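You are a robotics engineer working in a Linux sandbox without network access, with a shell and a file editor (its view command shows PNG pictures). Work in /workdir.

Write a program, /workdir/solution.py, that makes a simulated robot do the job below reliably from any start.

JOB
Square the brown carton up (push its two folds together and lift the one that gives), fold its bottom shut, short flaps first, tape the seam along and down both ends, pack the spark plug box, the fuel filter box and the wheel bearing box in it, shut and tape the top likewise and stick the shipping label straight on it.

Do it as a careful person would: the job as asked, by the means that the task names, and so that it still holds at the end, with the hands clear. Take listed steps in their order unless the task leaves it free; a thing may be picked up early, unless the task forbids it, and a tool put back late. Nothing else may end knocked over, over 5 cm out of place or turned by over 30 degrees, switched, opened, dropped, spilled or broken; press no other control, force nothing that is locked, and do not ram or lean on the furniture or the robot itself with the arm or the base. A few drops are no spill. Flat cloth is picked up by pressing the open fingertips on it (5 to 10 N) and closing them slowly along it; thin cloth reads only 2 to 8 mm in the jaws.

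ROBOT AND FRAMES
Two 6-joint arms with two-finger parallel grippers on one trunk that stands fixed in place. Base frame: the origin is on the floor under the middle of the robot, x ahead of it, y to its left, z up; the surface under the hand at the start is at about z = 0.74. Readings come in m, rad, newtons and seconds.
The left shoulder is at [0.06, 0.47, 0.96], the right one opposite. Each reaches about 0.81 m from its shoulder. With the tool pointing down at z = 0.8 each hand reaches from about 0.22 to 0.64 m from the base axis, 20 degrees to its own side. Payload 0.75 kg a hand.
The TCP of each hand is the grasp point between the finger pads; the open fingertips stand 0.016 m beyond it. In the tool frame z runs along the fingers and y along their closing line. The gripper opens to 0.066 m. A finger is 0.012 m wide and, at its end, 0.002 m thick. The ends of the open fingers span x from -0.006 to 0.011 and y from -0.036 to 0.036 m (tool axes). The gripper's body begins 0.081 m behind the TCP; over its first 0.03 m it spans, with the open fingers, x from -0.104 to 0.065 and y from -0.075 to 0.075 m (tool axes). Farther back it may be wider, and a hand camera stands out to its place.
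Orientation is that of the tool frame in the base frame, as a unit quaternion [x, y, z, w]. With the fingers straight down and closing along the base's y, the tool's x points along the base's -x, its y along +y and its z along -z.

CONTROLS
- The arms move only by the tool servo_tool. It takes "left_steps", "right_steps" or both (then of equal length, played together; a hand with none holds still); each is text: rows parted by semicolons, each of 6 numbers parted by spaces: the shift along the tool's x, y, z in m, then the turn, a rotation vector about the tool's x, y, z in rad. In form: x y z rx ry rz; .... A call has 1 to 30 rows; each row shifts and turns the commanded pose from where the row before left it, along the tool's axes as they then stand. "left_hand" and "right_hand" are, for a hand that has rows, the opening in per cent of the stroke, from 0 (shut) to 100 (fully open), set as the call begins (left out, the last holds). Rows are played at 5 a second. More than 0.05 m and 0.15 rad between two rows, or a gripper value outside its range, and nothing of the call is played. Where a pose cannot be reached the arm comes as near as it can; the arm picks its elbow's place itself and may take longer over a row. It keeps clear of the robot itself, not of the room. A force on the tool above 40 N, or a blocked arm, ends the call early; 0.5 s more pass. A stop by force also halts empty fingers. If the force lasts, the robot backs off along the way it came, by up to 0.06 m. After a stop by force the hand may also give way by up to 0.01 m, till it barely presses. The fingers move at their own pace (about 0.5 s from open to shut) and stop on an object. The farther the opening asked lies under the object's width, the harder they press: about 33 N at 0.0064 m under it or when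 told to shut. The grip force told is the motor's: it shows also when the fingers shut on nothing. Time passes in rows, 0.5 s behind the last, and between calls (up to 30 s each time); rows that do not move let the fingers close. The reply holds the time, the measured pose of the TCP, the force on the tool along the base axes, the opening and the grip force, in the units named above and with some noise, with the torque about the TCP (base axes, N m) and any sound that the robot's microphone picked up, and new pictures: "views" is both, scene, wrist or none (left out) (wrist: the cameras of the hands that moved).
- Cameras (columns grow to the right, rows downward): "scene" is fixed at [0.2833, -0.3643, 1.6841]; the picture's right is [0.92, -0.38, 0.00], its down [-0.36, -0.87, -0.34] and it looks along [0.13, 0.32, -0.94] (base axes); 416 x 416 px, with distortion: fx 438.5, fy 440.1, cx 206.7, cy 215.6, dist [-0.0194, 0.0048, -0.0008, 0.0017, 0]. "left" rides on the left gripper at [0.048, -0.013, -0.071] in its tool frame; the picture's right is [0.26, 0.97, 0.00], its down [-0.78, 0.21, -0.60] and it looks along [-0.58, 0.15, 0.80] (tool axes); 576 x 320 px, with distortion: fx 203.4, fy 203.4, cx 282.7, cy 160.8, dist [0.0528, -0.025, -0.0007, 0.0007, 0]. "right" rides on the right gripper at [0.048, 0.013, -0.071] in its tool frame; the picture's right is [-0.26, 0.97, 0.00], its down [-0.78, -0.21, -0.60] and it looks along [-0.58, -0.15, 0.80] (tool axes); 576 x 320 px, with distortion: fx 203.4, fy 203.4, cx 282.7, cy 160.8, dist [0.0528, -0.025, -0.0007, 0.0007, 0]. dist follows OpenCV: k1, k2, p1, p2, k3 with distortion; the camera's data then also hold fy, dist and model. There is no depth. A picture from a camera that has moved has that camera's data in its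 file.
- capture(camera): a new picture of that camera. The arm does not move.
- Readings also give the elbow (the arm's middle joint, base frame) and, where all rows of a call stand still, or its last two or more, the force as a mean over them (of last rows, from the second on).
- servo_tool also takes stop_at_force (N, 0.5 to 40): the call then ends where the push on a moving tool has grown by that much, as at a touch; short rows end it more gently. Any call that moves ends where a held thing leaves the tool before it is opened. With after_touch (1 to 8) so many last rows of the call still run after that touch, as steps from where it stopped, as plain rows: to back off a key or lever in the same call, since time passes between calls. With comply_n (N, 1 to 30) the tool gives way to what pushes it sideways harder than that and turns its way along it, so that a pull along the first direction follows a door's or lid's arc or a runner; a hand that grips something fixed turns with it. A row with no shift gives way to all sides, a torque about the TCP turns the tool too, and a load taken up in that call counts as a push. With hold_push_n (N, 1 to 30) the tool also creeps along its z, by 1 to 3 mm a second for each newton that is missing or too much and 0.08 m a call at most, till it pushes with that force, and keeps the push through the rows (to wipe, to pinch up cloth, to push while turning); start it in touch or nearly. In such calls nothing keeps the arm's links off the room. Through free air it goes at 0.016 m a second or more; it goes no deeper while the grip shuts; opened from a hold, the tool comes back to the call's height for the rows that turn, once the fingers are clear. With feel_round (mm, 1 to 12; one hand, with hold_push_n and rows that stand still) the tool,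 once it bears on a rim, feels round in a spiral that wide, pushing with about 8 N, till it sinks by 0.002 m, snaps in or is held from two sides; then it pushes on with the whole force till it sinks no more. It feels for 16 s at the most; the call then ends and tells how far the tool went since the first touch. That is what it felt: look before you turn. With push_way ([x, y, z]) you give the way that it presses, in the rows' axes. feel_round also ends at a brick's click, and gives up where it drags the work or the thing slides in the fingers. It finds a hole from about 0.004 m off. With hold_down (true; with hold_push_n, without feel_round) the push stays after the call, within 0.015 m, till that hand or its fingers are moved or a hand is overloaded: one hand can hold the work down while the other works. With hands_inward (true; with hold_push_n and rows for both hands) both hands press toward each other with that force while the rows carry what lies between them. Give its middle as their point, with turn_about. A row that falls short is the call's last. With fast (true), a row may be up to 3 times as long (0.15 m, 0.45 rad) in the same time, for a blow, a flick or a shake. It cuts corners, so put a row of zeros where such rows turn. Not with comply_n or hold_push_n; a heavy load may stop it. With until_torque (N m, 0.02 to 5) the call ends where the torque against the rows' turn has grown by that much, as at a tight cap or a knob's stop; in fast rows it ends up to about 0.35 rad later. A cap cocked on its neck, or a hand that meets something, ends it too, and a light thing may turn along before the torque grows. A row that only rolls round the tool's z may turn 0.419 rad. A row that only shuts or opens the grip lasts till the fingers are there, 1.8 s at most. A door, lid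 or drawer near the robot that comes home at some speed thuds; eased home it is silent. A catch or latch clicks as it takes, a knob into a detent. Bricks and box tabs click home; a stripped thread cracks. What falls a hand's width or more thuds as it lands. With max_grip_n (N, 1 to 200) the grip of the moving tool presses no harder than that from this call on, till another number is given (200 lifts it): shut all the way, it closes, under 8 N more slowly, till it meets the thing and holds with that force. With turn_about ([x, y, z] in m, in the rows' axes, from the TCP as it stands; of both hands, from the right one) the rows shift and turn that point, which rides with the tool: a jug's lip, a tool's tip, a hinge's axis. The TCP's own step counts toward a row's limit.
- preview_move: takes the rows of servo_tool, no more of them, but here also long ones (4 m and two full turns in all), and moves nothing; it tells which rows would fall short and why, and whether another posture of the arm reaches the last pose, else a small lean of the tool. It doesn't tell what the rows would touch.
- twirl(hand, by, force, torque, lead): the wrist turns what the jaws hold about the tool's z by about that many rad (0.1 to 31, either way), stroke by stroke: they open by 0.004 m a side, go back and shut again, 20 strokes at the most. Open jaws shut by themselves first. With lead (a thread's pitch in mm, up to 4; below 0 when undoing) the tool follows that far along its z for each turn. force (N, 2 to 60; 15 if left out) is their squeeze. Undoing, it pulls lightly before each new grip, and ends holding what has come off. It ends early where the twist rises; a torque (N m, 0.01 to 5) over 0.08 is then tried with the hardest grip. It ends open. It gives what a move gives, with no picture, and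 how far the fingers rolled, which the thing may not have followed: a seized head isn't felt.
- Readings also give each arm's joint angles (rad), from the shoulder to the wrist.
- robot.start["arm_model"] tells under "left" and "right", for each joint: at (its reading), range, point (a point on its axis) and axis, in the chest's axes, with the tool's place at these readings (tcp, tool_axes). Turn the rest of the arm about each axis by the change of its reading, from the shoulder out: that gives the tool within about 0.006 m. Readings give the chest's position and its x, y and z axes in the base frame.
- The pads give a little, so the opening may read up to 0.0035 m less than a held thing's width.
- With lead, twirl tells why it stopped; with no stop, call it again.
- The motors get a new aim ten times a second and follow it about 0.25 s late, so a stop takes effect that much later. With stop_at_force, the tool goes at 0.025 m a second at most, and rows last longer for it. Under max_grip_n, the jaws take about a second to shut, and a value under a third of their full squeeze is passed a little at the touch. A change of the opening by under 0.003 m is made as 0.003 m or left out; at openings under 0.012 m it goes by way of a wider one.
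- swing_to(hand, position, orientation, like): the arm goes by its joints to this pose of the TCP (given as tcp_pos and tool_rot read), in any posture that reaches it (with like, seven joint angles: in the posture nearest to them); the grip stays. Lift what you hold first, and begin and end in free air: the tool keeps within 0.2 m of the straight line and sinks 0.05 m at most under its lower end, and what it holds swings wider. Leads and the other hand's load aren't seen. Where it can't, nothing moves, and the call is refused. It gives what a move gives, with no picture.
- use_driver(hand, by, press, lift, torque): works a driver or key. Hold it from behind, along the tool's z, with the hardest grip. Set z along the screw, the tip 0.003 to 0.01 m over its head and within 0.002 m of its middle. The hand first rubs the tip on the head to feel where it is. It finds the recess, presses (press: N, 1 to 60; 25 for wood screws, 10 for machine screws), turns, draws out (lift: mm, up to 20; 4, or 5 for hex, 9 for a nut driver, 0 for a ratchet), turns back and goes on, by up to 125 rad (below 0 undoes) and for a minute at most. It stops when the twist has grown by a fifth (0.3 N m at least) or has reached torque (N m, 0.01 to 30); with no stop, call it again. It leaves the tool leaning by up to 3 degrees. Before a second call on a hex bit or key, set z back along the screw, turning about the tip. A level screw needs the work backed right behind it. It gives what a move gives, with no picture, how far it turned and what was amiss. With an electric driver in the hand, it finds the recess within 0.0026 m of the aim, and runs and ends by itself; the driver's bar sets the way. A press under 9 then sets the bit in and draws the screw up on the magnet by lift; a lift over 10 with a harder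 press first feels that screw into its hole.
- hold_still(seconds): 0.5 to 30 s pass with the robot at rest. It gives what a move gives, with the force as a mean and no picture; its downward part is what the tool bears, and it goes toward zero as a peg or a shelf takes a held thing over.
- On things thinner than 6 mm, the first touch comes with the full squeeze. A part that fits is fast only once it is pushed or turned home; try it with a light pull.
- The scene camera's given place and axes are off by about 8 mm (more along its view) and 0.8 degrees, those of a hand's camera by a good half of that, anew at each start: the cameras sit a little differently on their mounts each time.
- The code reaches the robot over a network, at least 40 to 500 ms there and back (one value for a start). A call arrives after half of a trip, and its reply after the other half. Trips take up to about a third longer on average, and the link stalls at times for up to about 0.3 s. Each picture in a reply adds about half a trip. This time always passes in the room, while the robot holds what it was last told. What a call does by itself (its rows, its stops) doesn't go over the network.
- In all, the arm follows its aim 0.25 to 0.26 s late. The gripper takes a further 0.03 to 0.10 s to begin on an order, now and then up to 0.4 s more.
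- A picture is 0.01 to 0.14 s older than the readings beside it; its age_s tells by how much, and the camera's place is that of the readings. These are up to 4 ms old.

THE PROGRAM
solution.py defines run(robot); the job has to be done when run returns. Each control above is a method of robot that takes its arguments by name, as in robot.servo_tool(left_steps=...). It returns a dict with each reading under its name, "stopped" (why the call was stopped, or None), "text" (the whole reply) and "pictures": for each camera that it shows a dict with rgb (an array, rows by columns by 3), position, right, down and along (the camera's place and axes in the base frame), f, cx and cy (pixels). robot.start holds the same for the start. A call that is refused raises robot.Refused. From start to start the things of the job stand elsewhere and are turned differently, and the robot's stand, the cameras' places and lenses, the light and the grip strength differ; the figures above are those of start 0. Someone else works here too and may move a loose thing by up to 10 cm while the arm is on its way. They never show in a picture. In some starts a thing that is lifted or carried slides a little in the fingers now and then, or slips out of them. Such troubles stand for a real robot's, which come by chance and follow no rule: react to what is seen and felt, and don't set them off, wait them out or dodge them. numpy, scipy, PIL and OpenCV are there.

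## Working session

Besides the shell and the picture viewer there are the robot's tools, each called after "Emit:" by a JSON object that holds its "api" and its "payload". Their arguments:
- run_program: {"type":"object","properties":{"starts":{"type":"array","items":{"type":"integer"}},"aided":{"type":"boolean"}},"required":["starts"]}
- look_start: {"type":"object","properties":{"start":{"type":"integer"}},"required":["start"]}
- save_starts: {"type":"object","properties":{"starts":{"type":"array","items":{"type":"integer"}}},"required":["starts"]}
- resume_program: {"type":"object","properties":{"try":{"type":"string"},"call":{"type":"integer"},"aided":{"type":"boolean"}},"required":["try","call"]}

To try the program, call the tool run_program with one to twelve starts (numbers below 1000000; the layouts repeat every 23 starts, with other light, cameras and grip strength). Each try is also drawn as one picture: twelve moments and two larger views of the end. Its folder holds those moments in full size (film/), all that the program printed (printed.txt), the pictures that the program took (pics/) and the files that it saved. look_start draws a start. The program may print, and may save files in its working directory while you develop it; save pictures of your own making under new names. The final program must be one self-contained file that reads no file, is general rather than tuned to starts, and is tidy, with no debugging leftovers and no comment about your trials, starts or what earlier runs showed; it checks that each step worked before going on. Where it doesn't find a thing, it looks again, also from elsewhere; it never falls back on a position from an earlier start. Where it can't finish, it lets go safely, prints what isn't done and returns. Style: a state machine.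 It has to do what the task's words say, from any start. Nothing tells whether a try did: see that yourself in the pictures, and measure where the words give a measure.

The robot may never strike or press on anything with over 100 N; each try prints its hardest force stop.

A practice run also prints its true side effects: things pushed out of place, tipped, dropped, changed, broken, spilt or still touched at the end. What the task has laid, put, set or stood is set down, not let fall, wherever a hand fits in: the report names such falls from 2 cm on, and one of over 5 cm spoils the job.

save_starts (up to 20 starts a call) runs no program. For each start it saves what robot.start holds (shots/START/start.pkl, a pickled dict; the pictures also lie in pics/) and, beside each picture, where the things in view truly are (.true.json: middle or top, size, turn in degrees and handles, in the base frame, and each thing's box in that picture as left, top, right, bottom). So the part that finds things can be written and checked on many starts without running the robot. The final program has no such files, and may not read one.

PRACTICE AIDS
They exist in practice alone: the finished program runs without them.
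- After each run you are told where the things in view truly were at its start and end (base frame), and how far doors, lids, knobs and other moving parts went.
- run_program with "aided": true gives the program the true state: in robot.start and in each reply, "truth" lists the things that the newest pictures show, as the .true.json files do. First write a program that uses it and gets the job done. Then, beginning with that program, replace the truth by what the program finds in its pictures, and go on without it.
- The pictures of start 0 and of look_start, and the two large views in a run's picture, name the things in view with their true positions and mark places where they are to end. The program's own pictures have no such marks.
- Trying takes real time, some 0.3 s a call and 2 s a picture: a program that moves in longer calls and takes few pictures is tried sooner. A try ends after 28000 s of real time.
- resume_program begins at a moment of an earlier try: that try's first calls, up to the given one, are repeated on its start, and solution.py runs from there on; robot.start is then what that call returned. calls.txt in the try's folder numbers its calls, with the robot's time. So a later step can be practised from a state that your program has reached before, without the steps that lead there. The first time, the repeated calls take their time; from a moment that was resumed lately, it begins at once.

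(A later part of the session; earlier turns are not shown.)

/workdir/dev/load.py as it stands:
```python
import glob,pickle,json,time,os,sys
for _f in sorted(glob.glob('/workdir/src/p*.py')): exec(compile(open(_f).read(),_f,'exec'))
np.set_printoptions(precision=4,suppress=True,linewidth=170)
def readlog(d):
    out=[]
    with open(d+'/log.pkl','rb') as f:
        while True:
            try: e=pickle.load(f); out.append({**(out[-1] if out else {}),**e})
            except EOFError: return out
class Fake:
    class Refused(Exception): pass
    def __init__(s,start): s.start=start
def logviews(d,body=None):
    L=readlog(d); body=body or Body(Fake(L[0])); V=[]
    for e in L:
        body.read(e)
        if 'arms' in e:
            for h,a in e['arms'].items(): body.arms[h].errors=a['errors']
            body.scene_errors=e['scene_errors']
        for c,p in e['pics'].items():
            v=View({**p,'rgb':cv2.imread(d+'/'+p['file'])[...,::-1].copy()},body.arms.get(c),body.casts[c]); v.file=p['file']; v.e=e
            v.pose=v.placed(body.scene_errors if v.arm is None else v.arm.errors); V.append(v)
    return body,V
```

```bash
cd /workdir && wc -l src/*.py dev/harness.py dev/load.py dev/dryjob.py && cat src/p1_core.py
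```

```text
  520 src/p1_core.py
  230 src/p2_survey.py
  193 src/p3_sight.py
   81 src/p4_things.py
  167 src/p5_cell.py
  141 src/p6_grips.py
  243 src/p7_carton.py
  227 src/p8_job.py
   65 dev/harness.py
   23 dev/load.py
   58 dev/dryjob.py
 1948 total
import itertools
import math
from functools import cached_property, lru_cache

import cv2
import numpy as np
from scipy.interpolate import make_interp_spline
from scipy.spatial.distance import cdist
from scipy.spatial.transform import Rotation

DEG = math.pi / 180
X, Y, Z = np.eye(3)
DOWN = np.diag([-1.0, 1.0, -1.0])
TABLE = 0.74
BOARD_TOP = TABLE + 0.006
TIP = 0.016                      # fingertips beyond the TCP
STROKE = 0.066
UNCLEAR, MAT, TAN, RED, GREEN, BLUE, ORANGE, WHITE = range(8)      # colours; MAT is that of the table


class Trouble(Exception):
    """A step did not work out."""


class Lost(Trouble):
    """What the fingers held has left them."""


# ---------------------------------------------------------------- geometry

def vec(*a):
    return np.array(a, float)


def unit(v):
    v = np.asarray(v, float)
    return v / np.linalg.norm(v)


def wrap(a, period=2 * math.pi):
    return (a + period / 2) % period - period / 2


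def turn(v):
    """Rotation matrix of a rotation vector."""
    return cv2.Rodrigues(np.asarray(v, float).copy())[0]


def rotvec(R):
    return Rotation.from_matrix(R).as_rotvec()


def rx(a):
    c, s = math.cos(a), math.sin(a)
    return np.array([[1, 0, 0], [0, c, -s], [0, s, c]])


def ry(a):
    c, s = math.cos(a), math.sin(a)
    return np.array([[c, 0, s], [0, 1, 0], [-s, 0, c]])


def rz(a):
    c, s = math.cos(a), math.sin(a)
    return np.array([[c, -s, 0], [s, c, 0], [0, 0, 1]])


def aim(z, x):
    """Rotation whose z is given and whose x lies as near to the given one as it can."""
    z = unit(z)
    x = unit(x - z * (z @ x))
    return np.column_stack([x, np.cross(z, x), z])


class Pose:
    def __init__(self, p=(0, 0, 0), R=None):
        self.p = np.array(p, float)
        self.R = np.eye(3) if R is None else np.array(R, float)

    def __matmul__(self, other):
        if isinstance(other, Pose):
            return Pose(self.p + self.R @ other.p, self.R @ other.R)
        return np.asarray(other, float) @ self.R.T + self.p

    def inv(self):
        return Pose(-self.R.T @ self.p, self.R.T)

    def shifted(self, d):
        return Pose(self.p + d, self.R)

    def back(self, d):
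        return self.shifted(-d * self.R[:, 2])

    def toward(self, other, t):
        return Pose(self.p + t * (other.p - self.p), self.R @ turn(t * rotvec(self.R.T @ other.R)))

    def gap(self, other):
        return np.linalg.norm(other.p - self.p), np.linalg.norm(rotvec(self.R.T @ other.R))

    @property
    def yaw(self):
        return math.atan2(self.R[1, 0], self.R[0, 0])


def nudge(v):
    return Pose(v[:3], turn(v[3:6]))


def flat(x, y, yaw, z=0.0):
    return Pose((x, y, z), rz(yaw))


def tip_at(p, R):
    """Pose of the TCP that puts the middle of the fingertips at p."""
    return Pose(p, R).back(TIP)


def lattice(low, high, step=0.02):
    axes = [np.linspace(a, b, math.ceil((b - a) / step) + 1) for a, b in zip(low, high)]
    return np.stack(np.meshgrid(*axes, indexing="ij"), -1).reshape(-1, 3)


def finger_points(width):
    """Points on the edges of both fingers, in the tool frame."""
    return np.array([(x, side * (width / 2 + y), TIP - 0.071 * t)
                     for t in np.linspace(0, 1, 8) for side in (1, -1)
                     for x in (-0.002 - 0.022 * t, 0.010 + 0.02 * t) for y in (0, 0.002 + 0.025 * t)])


HAND_BODY = np.vstack([lattice((-0.03, -0.075, -0.105), (0.03, 0.075, -0.075)),
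                       lattice((0.04, -0.027, -0.09), (0.064, 0.027, -0.066)),
                       lattice((-0.11, -0.022, -0.14), (-0.06, 0.022, -0.09)),
                       lattice((-0.033, -0.033, -0.23), (0.033, 0.033, -0.105), 0.033)])


# ---------------------------------------------------------------- arms

class Arm:
    """Kinematics of one arm, with the errors that the survey finds in its readings."""

    LIMITS = np.array([[-3.054, 3.054], [-1.815, 1.2217], [0.2, 3.106],
                       [-3.054, 3.054], [-1.83, 2.199], [-3.054, 3.054]])
    UPPER, FORE, HAND = vec(0.0596, 0, 0.3), 0.3, 0.1998
    SOFTNESS = vec(0.38, 0.205, 0.17, 0.68, 0.3, 3.5) * DEG        # per N m
    push = np.zeros(3)                                             # force that is to be exerted ...
    probe = TIP * Z                                                # ... by this point of the tool frame
    load = (0.0, np.zeros(3))                                      # mass and centre of what the hand carries

    def __init__(self, name):
        self.name = name
        self.side = 1 if name == "left" else -1
        self.shoulder = vec(0.06, 0.47 * self.side, 0.96)
        self.errors = np.zeros(18)        # joint zeros, place of the base, seat of the camera
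        self.q = self.goal = self.sent = None
        self.width = STROKE
        self.drift = np.zeros(6)          # what the model of sag and friction misses
        self.slack = np.zeros(6)          # side of its friction that each joint rests on
        self.seat = None                  # pose of the hand's camera in the tool frame
        self.held = None                  # the thing in the fingers

    def chain(self, q):
        """Nominal tool pose, and a point and the direction of each joint's axis."""
        s = -self.side
        R0 = rz(s * q[0])
        R1 = R0 @ ry(q[1])
        R2 = R1 @ ry(q[2])
        R3 = R2 @ rz(s * q[3])
        R4 = R3 @ ry(q[4])
        elbow = self.shoulder + R1 @ self.UPPER
        wrist = elbow + R2[:, 2] * self.FORE
        tool = Pose(wrist + R4[:, 2] * self.HAND, R4 @ rz(s * q[5]))
        points = np.array([self.shoulder, self.shoulder, elbow, wrist, wrist, wrist])
        axes = np.array([s * Z, R0[:, 1], R0[:, 1], s * R2[:, 2], R3[:, 1], s * R4[:, 2]])
        return tool, points, axes

    def base(self, errors):
        R = turn(errors[9:12])
        return Pose(self.shoulder + errors[6:9] - R @ self.shoulder, R)

    def fk(self, q, errors=None):
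        errors = self.errors if errors is None else errors
        return self.base(errors) @ self.chain(q + errors[:6])[0]

    @property
    def wrist(self):
        """The way that the wrist is bent: 1 or -1."""
        return 1 if self.goal is None or self.goal[4] > 0 else -1

    def ik(self, pose, wrist=None):
        """Joint readings that put the tool at the pose, or None."""
        q = self.solve(self.base(self.errors).inv() @ pose, wrist or self.wrist)
        return None if q is None else q - self.errors[:6]

    def solve(self, pose, wrist):
        s = -self.side
        w = pose.p - pose.R[:, 2] * self.HAND - self.shoulder
        upper, crook = np.linalg.norm(self.UPPER), math.atan2(self.UPPER[0], self.UPPER[2])
        c = (w @ w - upper ** 2 - self.FORE ** 2) / (2 * upper * self.FORE)
        if abs(c) > 1:
            return None
        bend, swing = math.acos(c), math.atan2(w[1], w[0])
        lean = (math.atan2(math.hypot(w[0], w[1]), w[2]) - crook
                - math.atan2(self.FORE * math.sin(bend), upper + self.FORE * c))
        M = (rz(swing) @ ry(lean + bend + crook)).T @ pose.R
        return vec(s * swing, lean, bend + crook, s * math.atan2(wrist * M[1, 2], wrist * M[0, 2]),
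                   wrist * math.acos(min(1.0, max(-1.0, M[2, 2]))), s * math.atan2(wrist * M[2, 1], -wrist * M[2, 0]))

    def room(self, pose, wrist=None):
        """Angle left before the nearest joint stop or a straight wrist; below 0 if the pose is out of reach."""
        q = self.ik(pose, wrist)
        if q is None:
            return -1.0
        return min(abs(q[4]) - 0.12, *(q - self.LIMITS[:, 0]), *(self.LIMITS[:, 1] - q))

    def posture(self, pose, wrist):
        if self.room(pose, wrist) < 0:
            raise Trouble(f"the {self.name} arm cannot reach {pose.p.round(3)}")
        return self.ik(pose, wrist)

    def bulk(self, q, width=None):
        """Points on the hand and its load, then on the axis of the forearm, with the radius at each."""
        tool, joints, _ = self.chain(q + self.errors[:6])
        hand = np.vstack([HAND_BODY, finger_points(self.width if width is None else width)]
                         + ([self.held.hold @ self.held.cloud] if self.held else []))
        points = self.base(self.errors) @ np.vstack([tool @ hand, np.linspace(joints[2], joints[3], 10)])
        return points, np.r_[np.zeros(len(hand)), np.full(10, 0.035)]

    def give(self, q):
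        """Sag and friction band of each joint, in rad."""
        tool, points, axes = self.chain(q)
        elbow, wrist = points[2], points[3]
        load = np.zeros(6)
        for mass, centre, borne in ((0.8, 0.3 * self.shoulder + 0.7 * elbow, 2),
                                    (0.73, 0.38 * elbow + 0.62 * wrist, 3),
                                    (0.72, wrist + tool.R @ vec(-0.01, 0, 0.069), 6)):
            moments = np.cross(centre - points[:borne], -9.81 * mass * Z)
            load[:borne] += (moments * axes[:borne]).sum(1)
        sag = vec(0, 0.205, 0.103, 0.8, 0.7, 0) * DEG * load
        for point, force in ((self.probe, self.push), (self.load[1], 9.81 * self.load[0] * Z)):
            sag -= self.SOFTNESS * (np.cross(tool @ point - points, force) * axes).sum(1)
        return sag, vec(0.18, 0.68 + 0.07 * abs(load[1]), 0.5, 0.17, 0.3, 0.27) * DEG

    def command(self, q):
        """Nominal pose to ask for, so that the joints come to rest at q."""
        self.slack = np.clip(self.slack + (q - self.goal) / (0.25 * DEG), -1, 1)
        self.goal = q
        sag, band = self.give(q)
        return self.chain(q - sag + band * self.slack + self.drift)[0]

    @property
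    def pose(self):
        return self.fk(self.q)

    @property
    def target(self):
        return self.fk(self.goal)

    @property
    def miss(self):
        return self.pose.gap(self.target)[0]


# ---------------------------------------------------------------- cameras

class View:
    """One picture with the pose of its camera."""

    def __init__(self, picture, arm=None, cast=(0, 0, 0)):
        self.rgb = np.asarray(picture["rgb"])
        self.cast = cast                  # of brightness, red against green and green against blue, as logarithms
        self.focal = vec(picture["f"], picture.get("fy", picture["f"]))
        self.centre = vec(picture["cx"], picture["cy"])
        self.dist = np.asarray(picture.get("dist", np.zeros(5)), float)
        u, _, v = np.linalg.svd(np.column_stack([picture[k] for k in ("right", "down", "along")]))
        self.told = self.pose = Pose(picture["position"], u @ v)
        self.arm = arm
        if arm is not None:
            self.q, self.width = arm.q.copy(), arm.width
            self.seat = arm.seat = arm.chain(self.q)[0].inv() @ self.told

    def placed(self, errors):
        if self.arm is None:
            return self.told @ nudge(errors)
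        return self.arm.fk(self.q, errors) @ self.seat @ nudge(errors[12:])

    def project(self, points):
        """Pixels of the points; those behind or far beside the camera land outside the picture."""
        local = (np.asarray(points, float).reshape(-1, 3) - self.pose.p) @ self.pose.R
        x, y = (local[:, :2] / np.maximum(local[:, 2:], 1e-4)).T
        r2 = np.minimum(x * x + y * y, 3.0)
        k1, k2, p1, p2, k3 = self.dist
        gain = 1 + r2 * (k1 + r2 * (k2 + r2 * k3))
        uv = np.column_stack([x * gain + 2 * p1 * x * y + p2 * (r2 + 2 * x * x),
                              y * gain + 2 * p2 * x * y + p1 * (r2 + 2 * y * y)])
        uv[local[:, 2] < 0.005] = -1e4
        return np.clip(uv * self.focal + self.centre, -1e4, 1e4)

    def sights(self, uv):
        """Unit rays through the pixels, in the camera's frame."""
        K = np.array([[self.focal[0], 0, self.centre[0]], [0, self.focal[1], self.centre[1]], [0, 0, 1]])
        n = cv2.undistortPoints(np.asarray(uv, float).reshape(-1, 1, 2), K, self.dist).reshape(-1, 2)
        rays = np.column_stack([n, np.ones(len(n))])
        return rays / np.linalg.norm(rays, axis=1, keepdims=True)

    def on_level(self, uv, z):
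        rays = self.sights(uv) @ self.pose.R.T
        return self.pose.p + rays * ((z - self.pose.p[2]) / rays[:, 2:])

    def shows(self, uv, margin=3):
        return ((uv > margin) & (uv < vec(*self.rgb.shape[1::-1]) - margin)).all(-1)

    @cached_property
    def smooth(self):
        return cv2.GaussianBlur(self.rgb.astype(np.float32), (0, 0), 1.0) + 4

    @property
    def tints(self):
        """Logarithms of the brightness and of the ratios of red to green and of green to blue."""
        r, g, b = np.moveaxis(np.log(self.smooth), 2, 0)
        return np.stack([g, r - g, g - b], -1) - np.float32(self.cast)

    @cached_property
    def colours(self):
        light, rg, gb = np.moveaxis(self.tints, 2, 0)
        tests = {RED: (rg > 0.45) & (rg > gb + 0.25), ORANGE: (rg > 0.15) & (gb > 0.75),
                 GREEN: (rg < -0.33) & (gb > 0.15), BLUE: (rg < -0.15) & (gb < -0.25),
                 TAN: (rg > 0.03) & (gb > 0.15), MAT: (rg < -0.075) & (abs(gb - 0.09) < 0.17) & (light > 3.8),
                 WHITE: (abs(rg) < 0.09) & (abs(gb) < 0.14) & (light > 4.85)}
        return (np.select(list(tests.values()), list(tests)) * (light > 3.4)).astype(np.uint8)

    @cached_property
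    def slopes(self):
        """Slopes of the three colour channels, along the rows and down the columns."""
        return [cv2.Sobel(np.log(self.smooth + 30), cv2.CV_32F, i, 1 - i) / 8 for i in (1, 0)]


def pick(image, uv, how=cv2.INTER_LINEAR):
    """What the image holds at the pixels, which come as rows of pixels."""
    uv = uv.astype(np.float32)
    return cv2.remap(image, uv[..., 0], uv[..., 1], how)


# ---------------------------------------------------------------- motion

class Body:
    """Moves the arms along paths of true tool poses and takes pictures."""

    ROW = 0.2

    def __init__(self, robot):
        self.robot = robot
        self.left, self.right = Arm("left"), Arm("right")
        self.arms = {"left": self.left, "right": self.right}
        self.scene_errors = np.zeros(6)
        self.casts = {camera: np.zeros(3) for camera in ("scene", "left", "right")}
        self.heard = []
        self.read(robot.start)
        for arm in self.arms.values():
            self.reset(arm)

    def read(self, reply):
        for line in reply.get("text", "").splitlines():
            if line.startswith("heard:"):
                self.heard += [sound.strip() for sound in line[6:].split(",")]
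        for name, arm in self.arms.items():
            if name + "_tcp_pos" not in reply:
                continue
            arm.width = float(reply[name + "_grip_width"])
            arm.force = np.array(reply[name + "_ft_force"], float)
            arm.q = np.delete(np.array(reply[name + "_joint angles"], float), 2)
        return reply

    def call(self, control, **arguments):
        try:
            return self.read(getattr(self.robot, control)(**arguments))
        except self.robot.Refused as refusal:
            raise Trouble(f"{control} was refused: {refusal}")

    @staticmethod
    def reset(arm):
        arm.drift, arm.slack, arm.push = np.zeros(6), np.zeros(6), np.zeros(3)
        arm.goal = arm.q.copy()
        arm.sent = arm.command(arm.goal)

    def look(self, camera):
        picture = self.call("capture", camera=camera)
        picture = picture["pictures"][camera] if "pictures" in picture else picture
        view = View(picture, self.arms.get(camera), self.casts[camera])
        view.pose = view.placed(self.scene_errors if view.arm is None else view.arm.errors)
        return view

    def swing(self, arm, q):
        """Goes by the joints, in free air. This also fixes where the commanded pose is."""
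        arm.goal = arm.q.copy()
        asked = arm.command(q)
        try:
            reply = self.call("swing_to", hand=arm.name, position=asked.p.tolist(),
                              orientation=Rotation.from_matrix(asked.R).as_quat().tolist(),
                              like=np.insert(q, 2, 0.0).tolist())
        except Trouble:
            self.reset(arm)
            raise
        arm.sent = asked
        self.check(reply, [arm])

    def check(self, reply, arms):
        if reply.get("stopped"):
            for arm in arms:
                self.reset(arm)
            raise (Lost if "left the tool" in reply["stopped"] else Trouble)(f"the move was stopped: {reply['stopped']}")

    def play(self, joints, push=None, **options):
        """Plays rows of joint readings; joints maps each moving arm to its rows, push to its force at their end or at each."""
        count = len(next(iter(joints.values())))
        ramps = {arm: force if np.ndim(force) == 2 else np.linspace(arm.push, force, count + 1)[1:]
                 for arm, force in (push or {}).items()}
        joints = {**{arm: [arm.goal] * count for arm in ramps}, **joints}
        rows = {arm: [] for arm in joints}
        for n, stations in enumerate(zip(*joints.values())):
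            steps = {}
            for arm, q in zip(joints, stations):
                if arm in ramps:
                    arm.push = ramps[arm][n]
                asked = arm.command(q)
                steps[arm], arm.sent = arm.sent.inv() @ asked, asked
            gaps = np.array([Pose().gap(step) for step in steps.values()])
            parts = max(1, math.ceil((gaps / (0.049, 0.148)).max()))
            for arm, step in steps.items():
                spin = rotvec(step.R) / parts
                rows[arm] += [np.r_[turn(-i * spin) @ step.p / parts, spin] for i in range(parts)]
        for first in range(0, len(next(iter(rows.values()))), 30):
            texts = {arm.name + "_steps": "; ".join(" ".join(f"{v:.6f}" for v in row) for row in part[first:first + 30])
                     for arm, part in rows.items()}
            self.check(self.call("servo_tool", views="none", **texts, **options), joints)

    def move(self, paths, speed=0.12, spin=0.5, push=None, **options):
        """Follows straight lines through the poses; paths maps each moving arm to as many of them."""
        paths = {arm: [path] if isinstance(path, Pose) else list(path) for arm, path in paths.items()}
        joints = {arm: [] for arm in paths}
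        last = {arm: arm.target for arm in paths}
        arrivals = [0]
        for goals in zip(*paths.values()):
            gaps = [last[arm].gap(goal) for arm, goal in zip(paths, goals)]
            count = max(1, *(math.ceil(max(d / speed, a / spin) / self.ROW - 1e-6) for d, a in gaps))
            for arm, goal in zip(paths, goals):
                for i in range(1, count + 1):
                    pose = last[arm].toward(goal, i / count)
                    q = arm.ik(pose)
                    if arm.room(pose) < 0 or abs(q - (joints[arm] or [arm.goal])[-1]).max() > 1.0:
                        raise Trouble(f"the {arm.name} arm cannot follow a path near {pose.p.round(3)}")
                    joints[arm].append(q)
                last[arm] = goal
            arrivals.append(arrivals[-1] + count)
        push = {arm: force if np.ndim(force) == 1 else make_interp_spline(arrivals, [arm.push, *force], 1)(
            np.arange(arrivals[-1]) + 1) for arm, force in (push or {}).items()}
        self.play(joints, push, **options)

    def follow(self, arms, grip, stations, **options):
        """Moves through the poses, and exerts the forces, that grip gives for an arm's side and each station."""
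        plans = {arm: [grip(arm.side, *station) for station in stations] for arm in arms}
        self.move({arm: [pose for pose, _ in plan] for arm, plan in plans.items()},
                  push={arm: [force for _, force in plan] for arm, plan in plans.items()}, **options)

    @staticmethod
    def expect(arms, within, trouble):
        """Checks that the hands have got to where they were sent."""
        if any(arm.miss > within for arm in arms):
            raise Trouble(trouble)

    def pause(self, seconds):
        self.call("hold_still", seconds=seconds)

    def sweep(self, routes, **options):
        """Goes straight through joint space; routes maps each moving arm to the postures it passes."""
        for arm in routes:
            arm.drift = np.zeros(6)
        self.play(self.paced(routes), **options)

    def paced(self, routes):
        """As many rows of joint readings for each arm, from where it is through the postures of its route."""
        timed = {}
        for arm, route in routes.items():
            stops = [arm.goal, *np.reshape(route, (-1, 6))]
            fine = np.vstack([arm.goal] + [np.linspace(a, b, 13)[1:] for a, b in zip(stops, stops[1:])])
            poses = [arm.fk(q) for q in fine]
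            gaps = np.column_stack([[a.gap(b) for a, b in zip(poses, poses[1:])], abs(np.diff(fine, axis=0)).max(1)])
            paces = (0.14, 0.5, 0.9) if arm.held else (0.22, 0.68, 1.2)
            timed[arm] = np.r_[0, np.cumsum((gaps / paces).max(1) + 1e-6)], fine
        count = math.ceil(max(times[-1] for times, _ in timed.values()) / self.ROW)
        return {arm: make_interp_spline(times, fine, 1)(np.linspace(0, times[-1], count + 1)[1:])
                for arm, (times, fine) in timed.items()}

    def settle(self, *arms, within=0.0015, tries=3):
        """Takes up what sag and friction have left, in free air."""
        self.expect(arms, 0.011, "a hand is held up by something")
        for _ in range(tries):
            off = [arm for arm in arms if arm.miss > within]
            if not off:
                return
            for arm in off:
                miss = arm.goal - arm.q
                far = abs(miss) > 0.12 * DEG
                onward = far & (np.sign(miss) * arm.slack > 0.5)
                arm.drift += np.where(onward, 1.0, 0.6 * far) * miss
                arm.slack = np.where(far, np.sign(miss), arm.slack)
            self.play({arm: [arm.goal] for arm in off})

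    def press(self, push, rows=4):
        """Changes the force that the fingertips exert where they are."""
        for arm, force in push.items():
            before, sag = arm.push, arm.give(arm.goal)[0]
            arm.push = force
            arm.slack = np.clip(arm.slack + (sag - arm.give(arm.goal)[0]) / (0.25 * DEG), -1, 1)
            arm.push = before
        self.play({arm: [arm.goal] * rows for arm in push}, push)

    def grip(self, arm, width, force=200):
        """Sets the opening and waits for the fingers."""
        self.play({arm: [arm.goal] * 3}, max_grip_n=force,
                  **{arm.name + "_hand": float(np.clip(100 * width / STROKE, 0, 100))})
```

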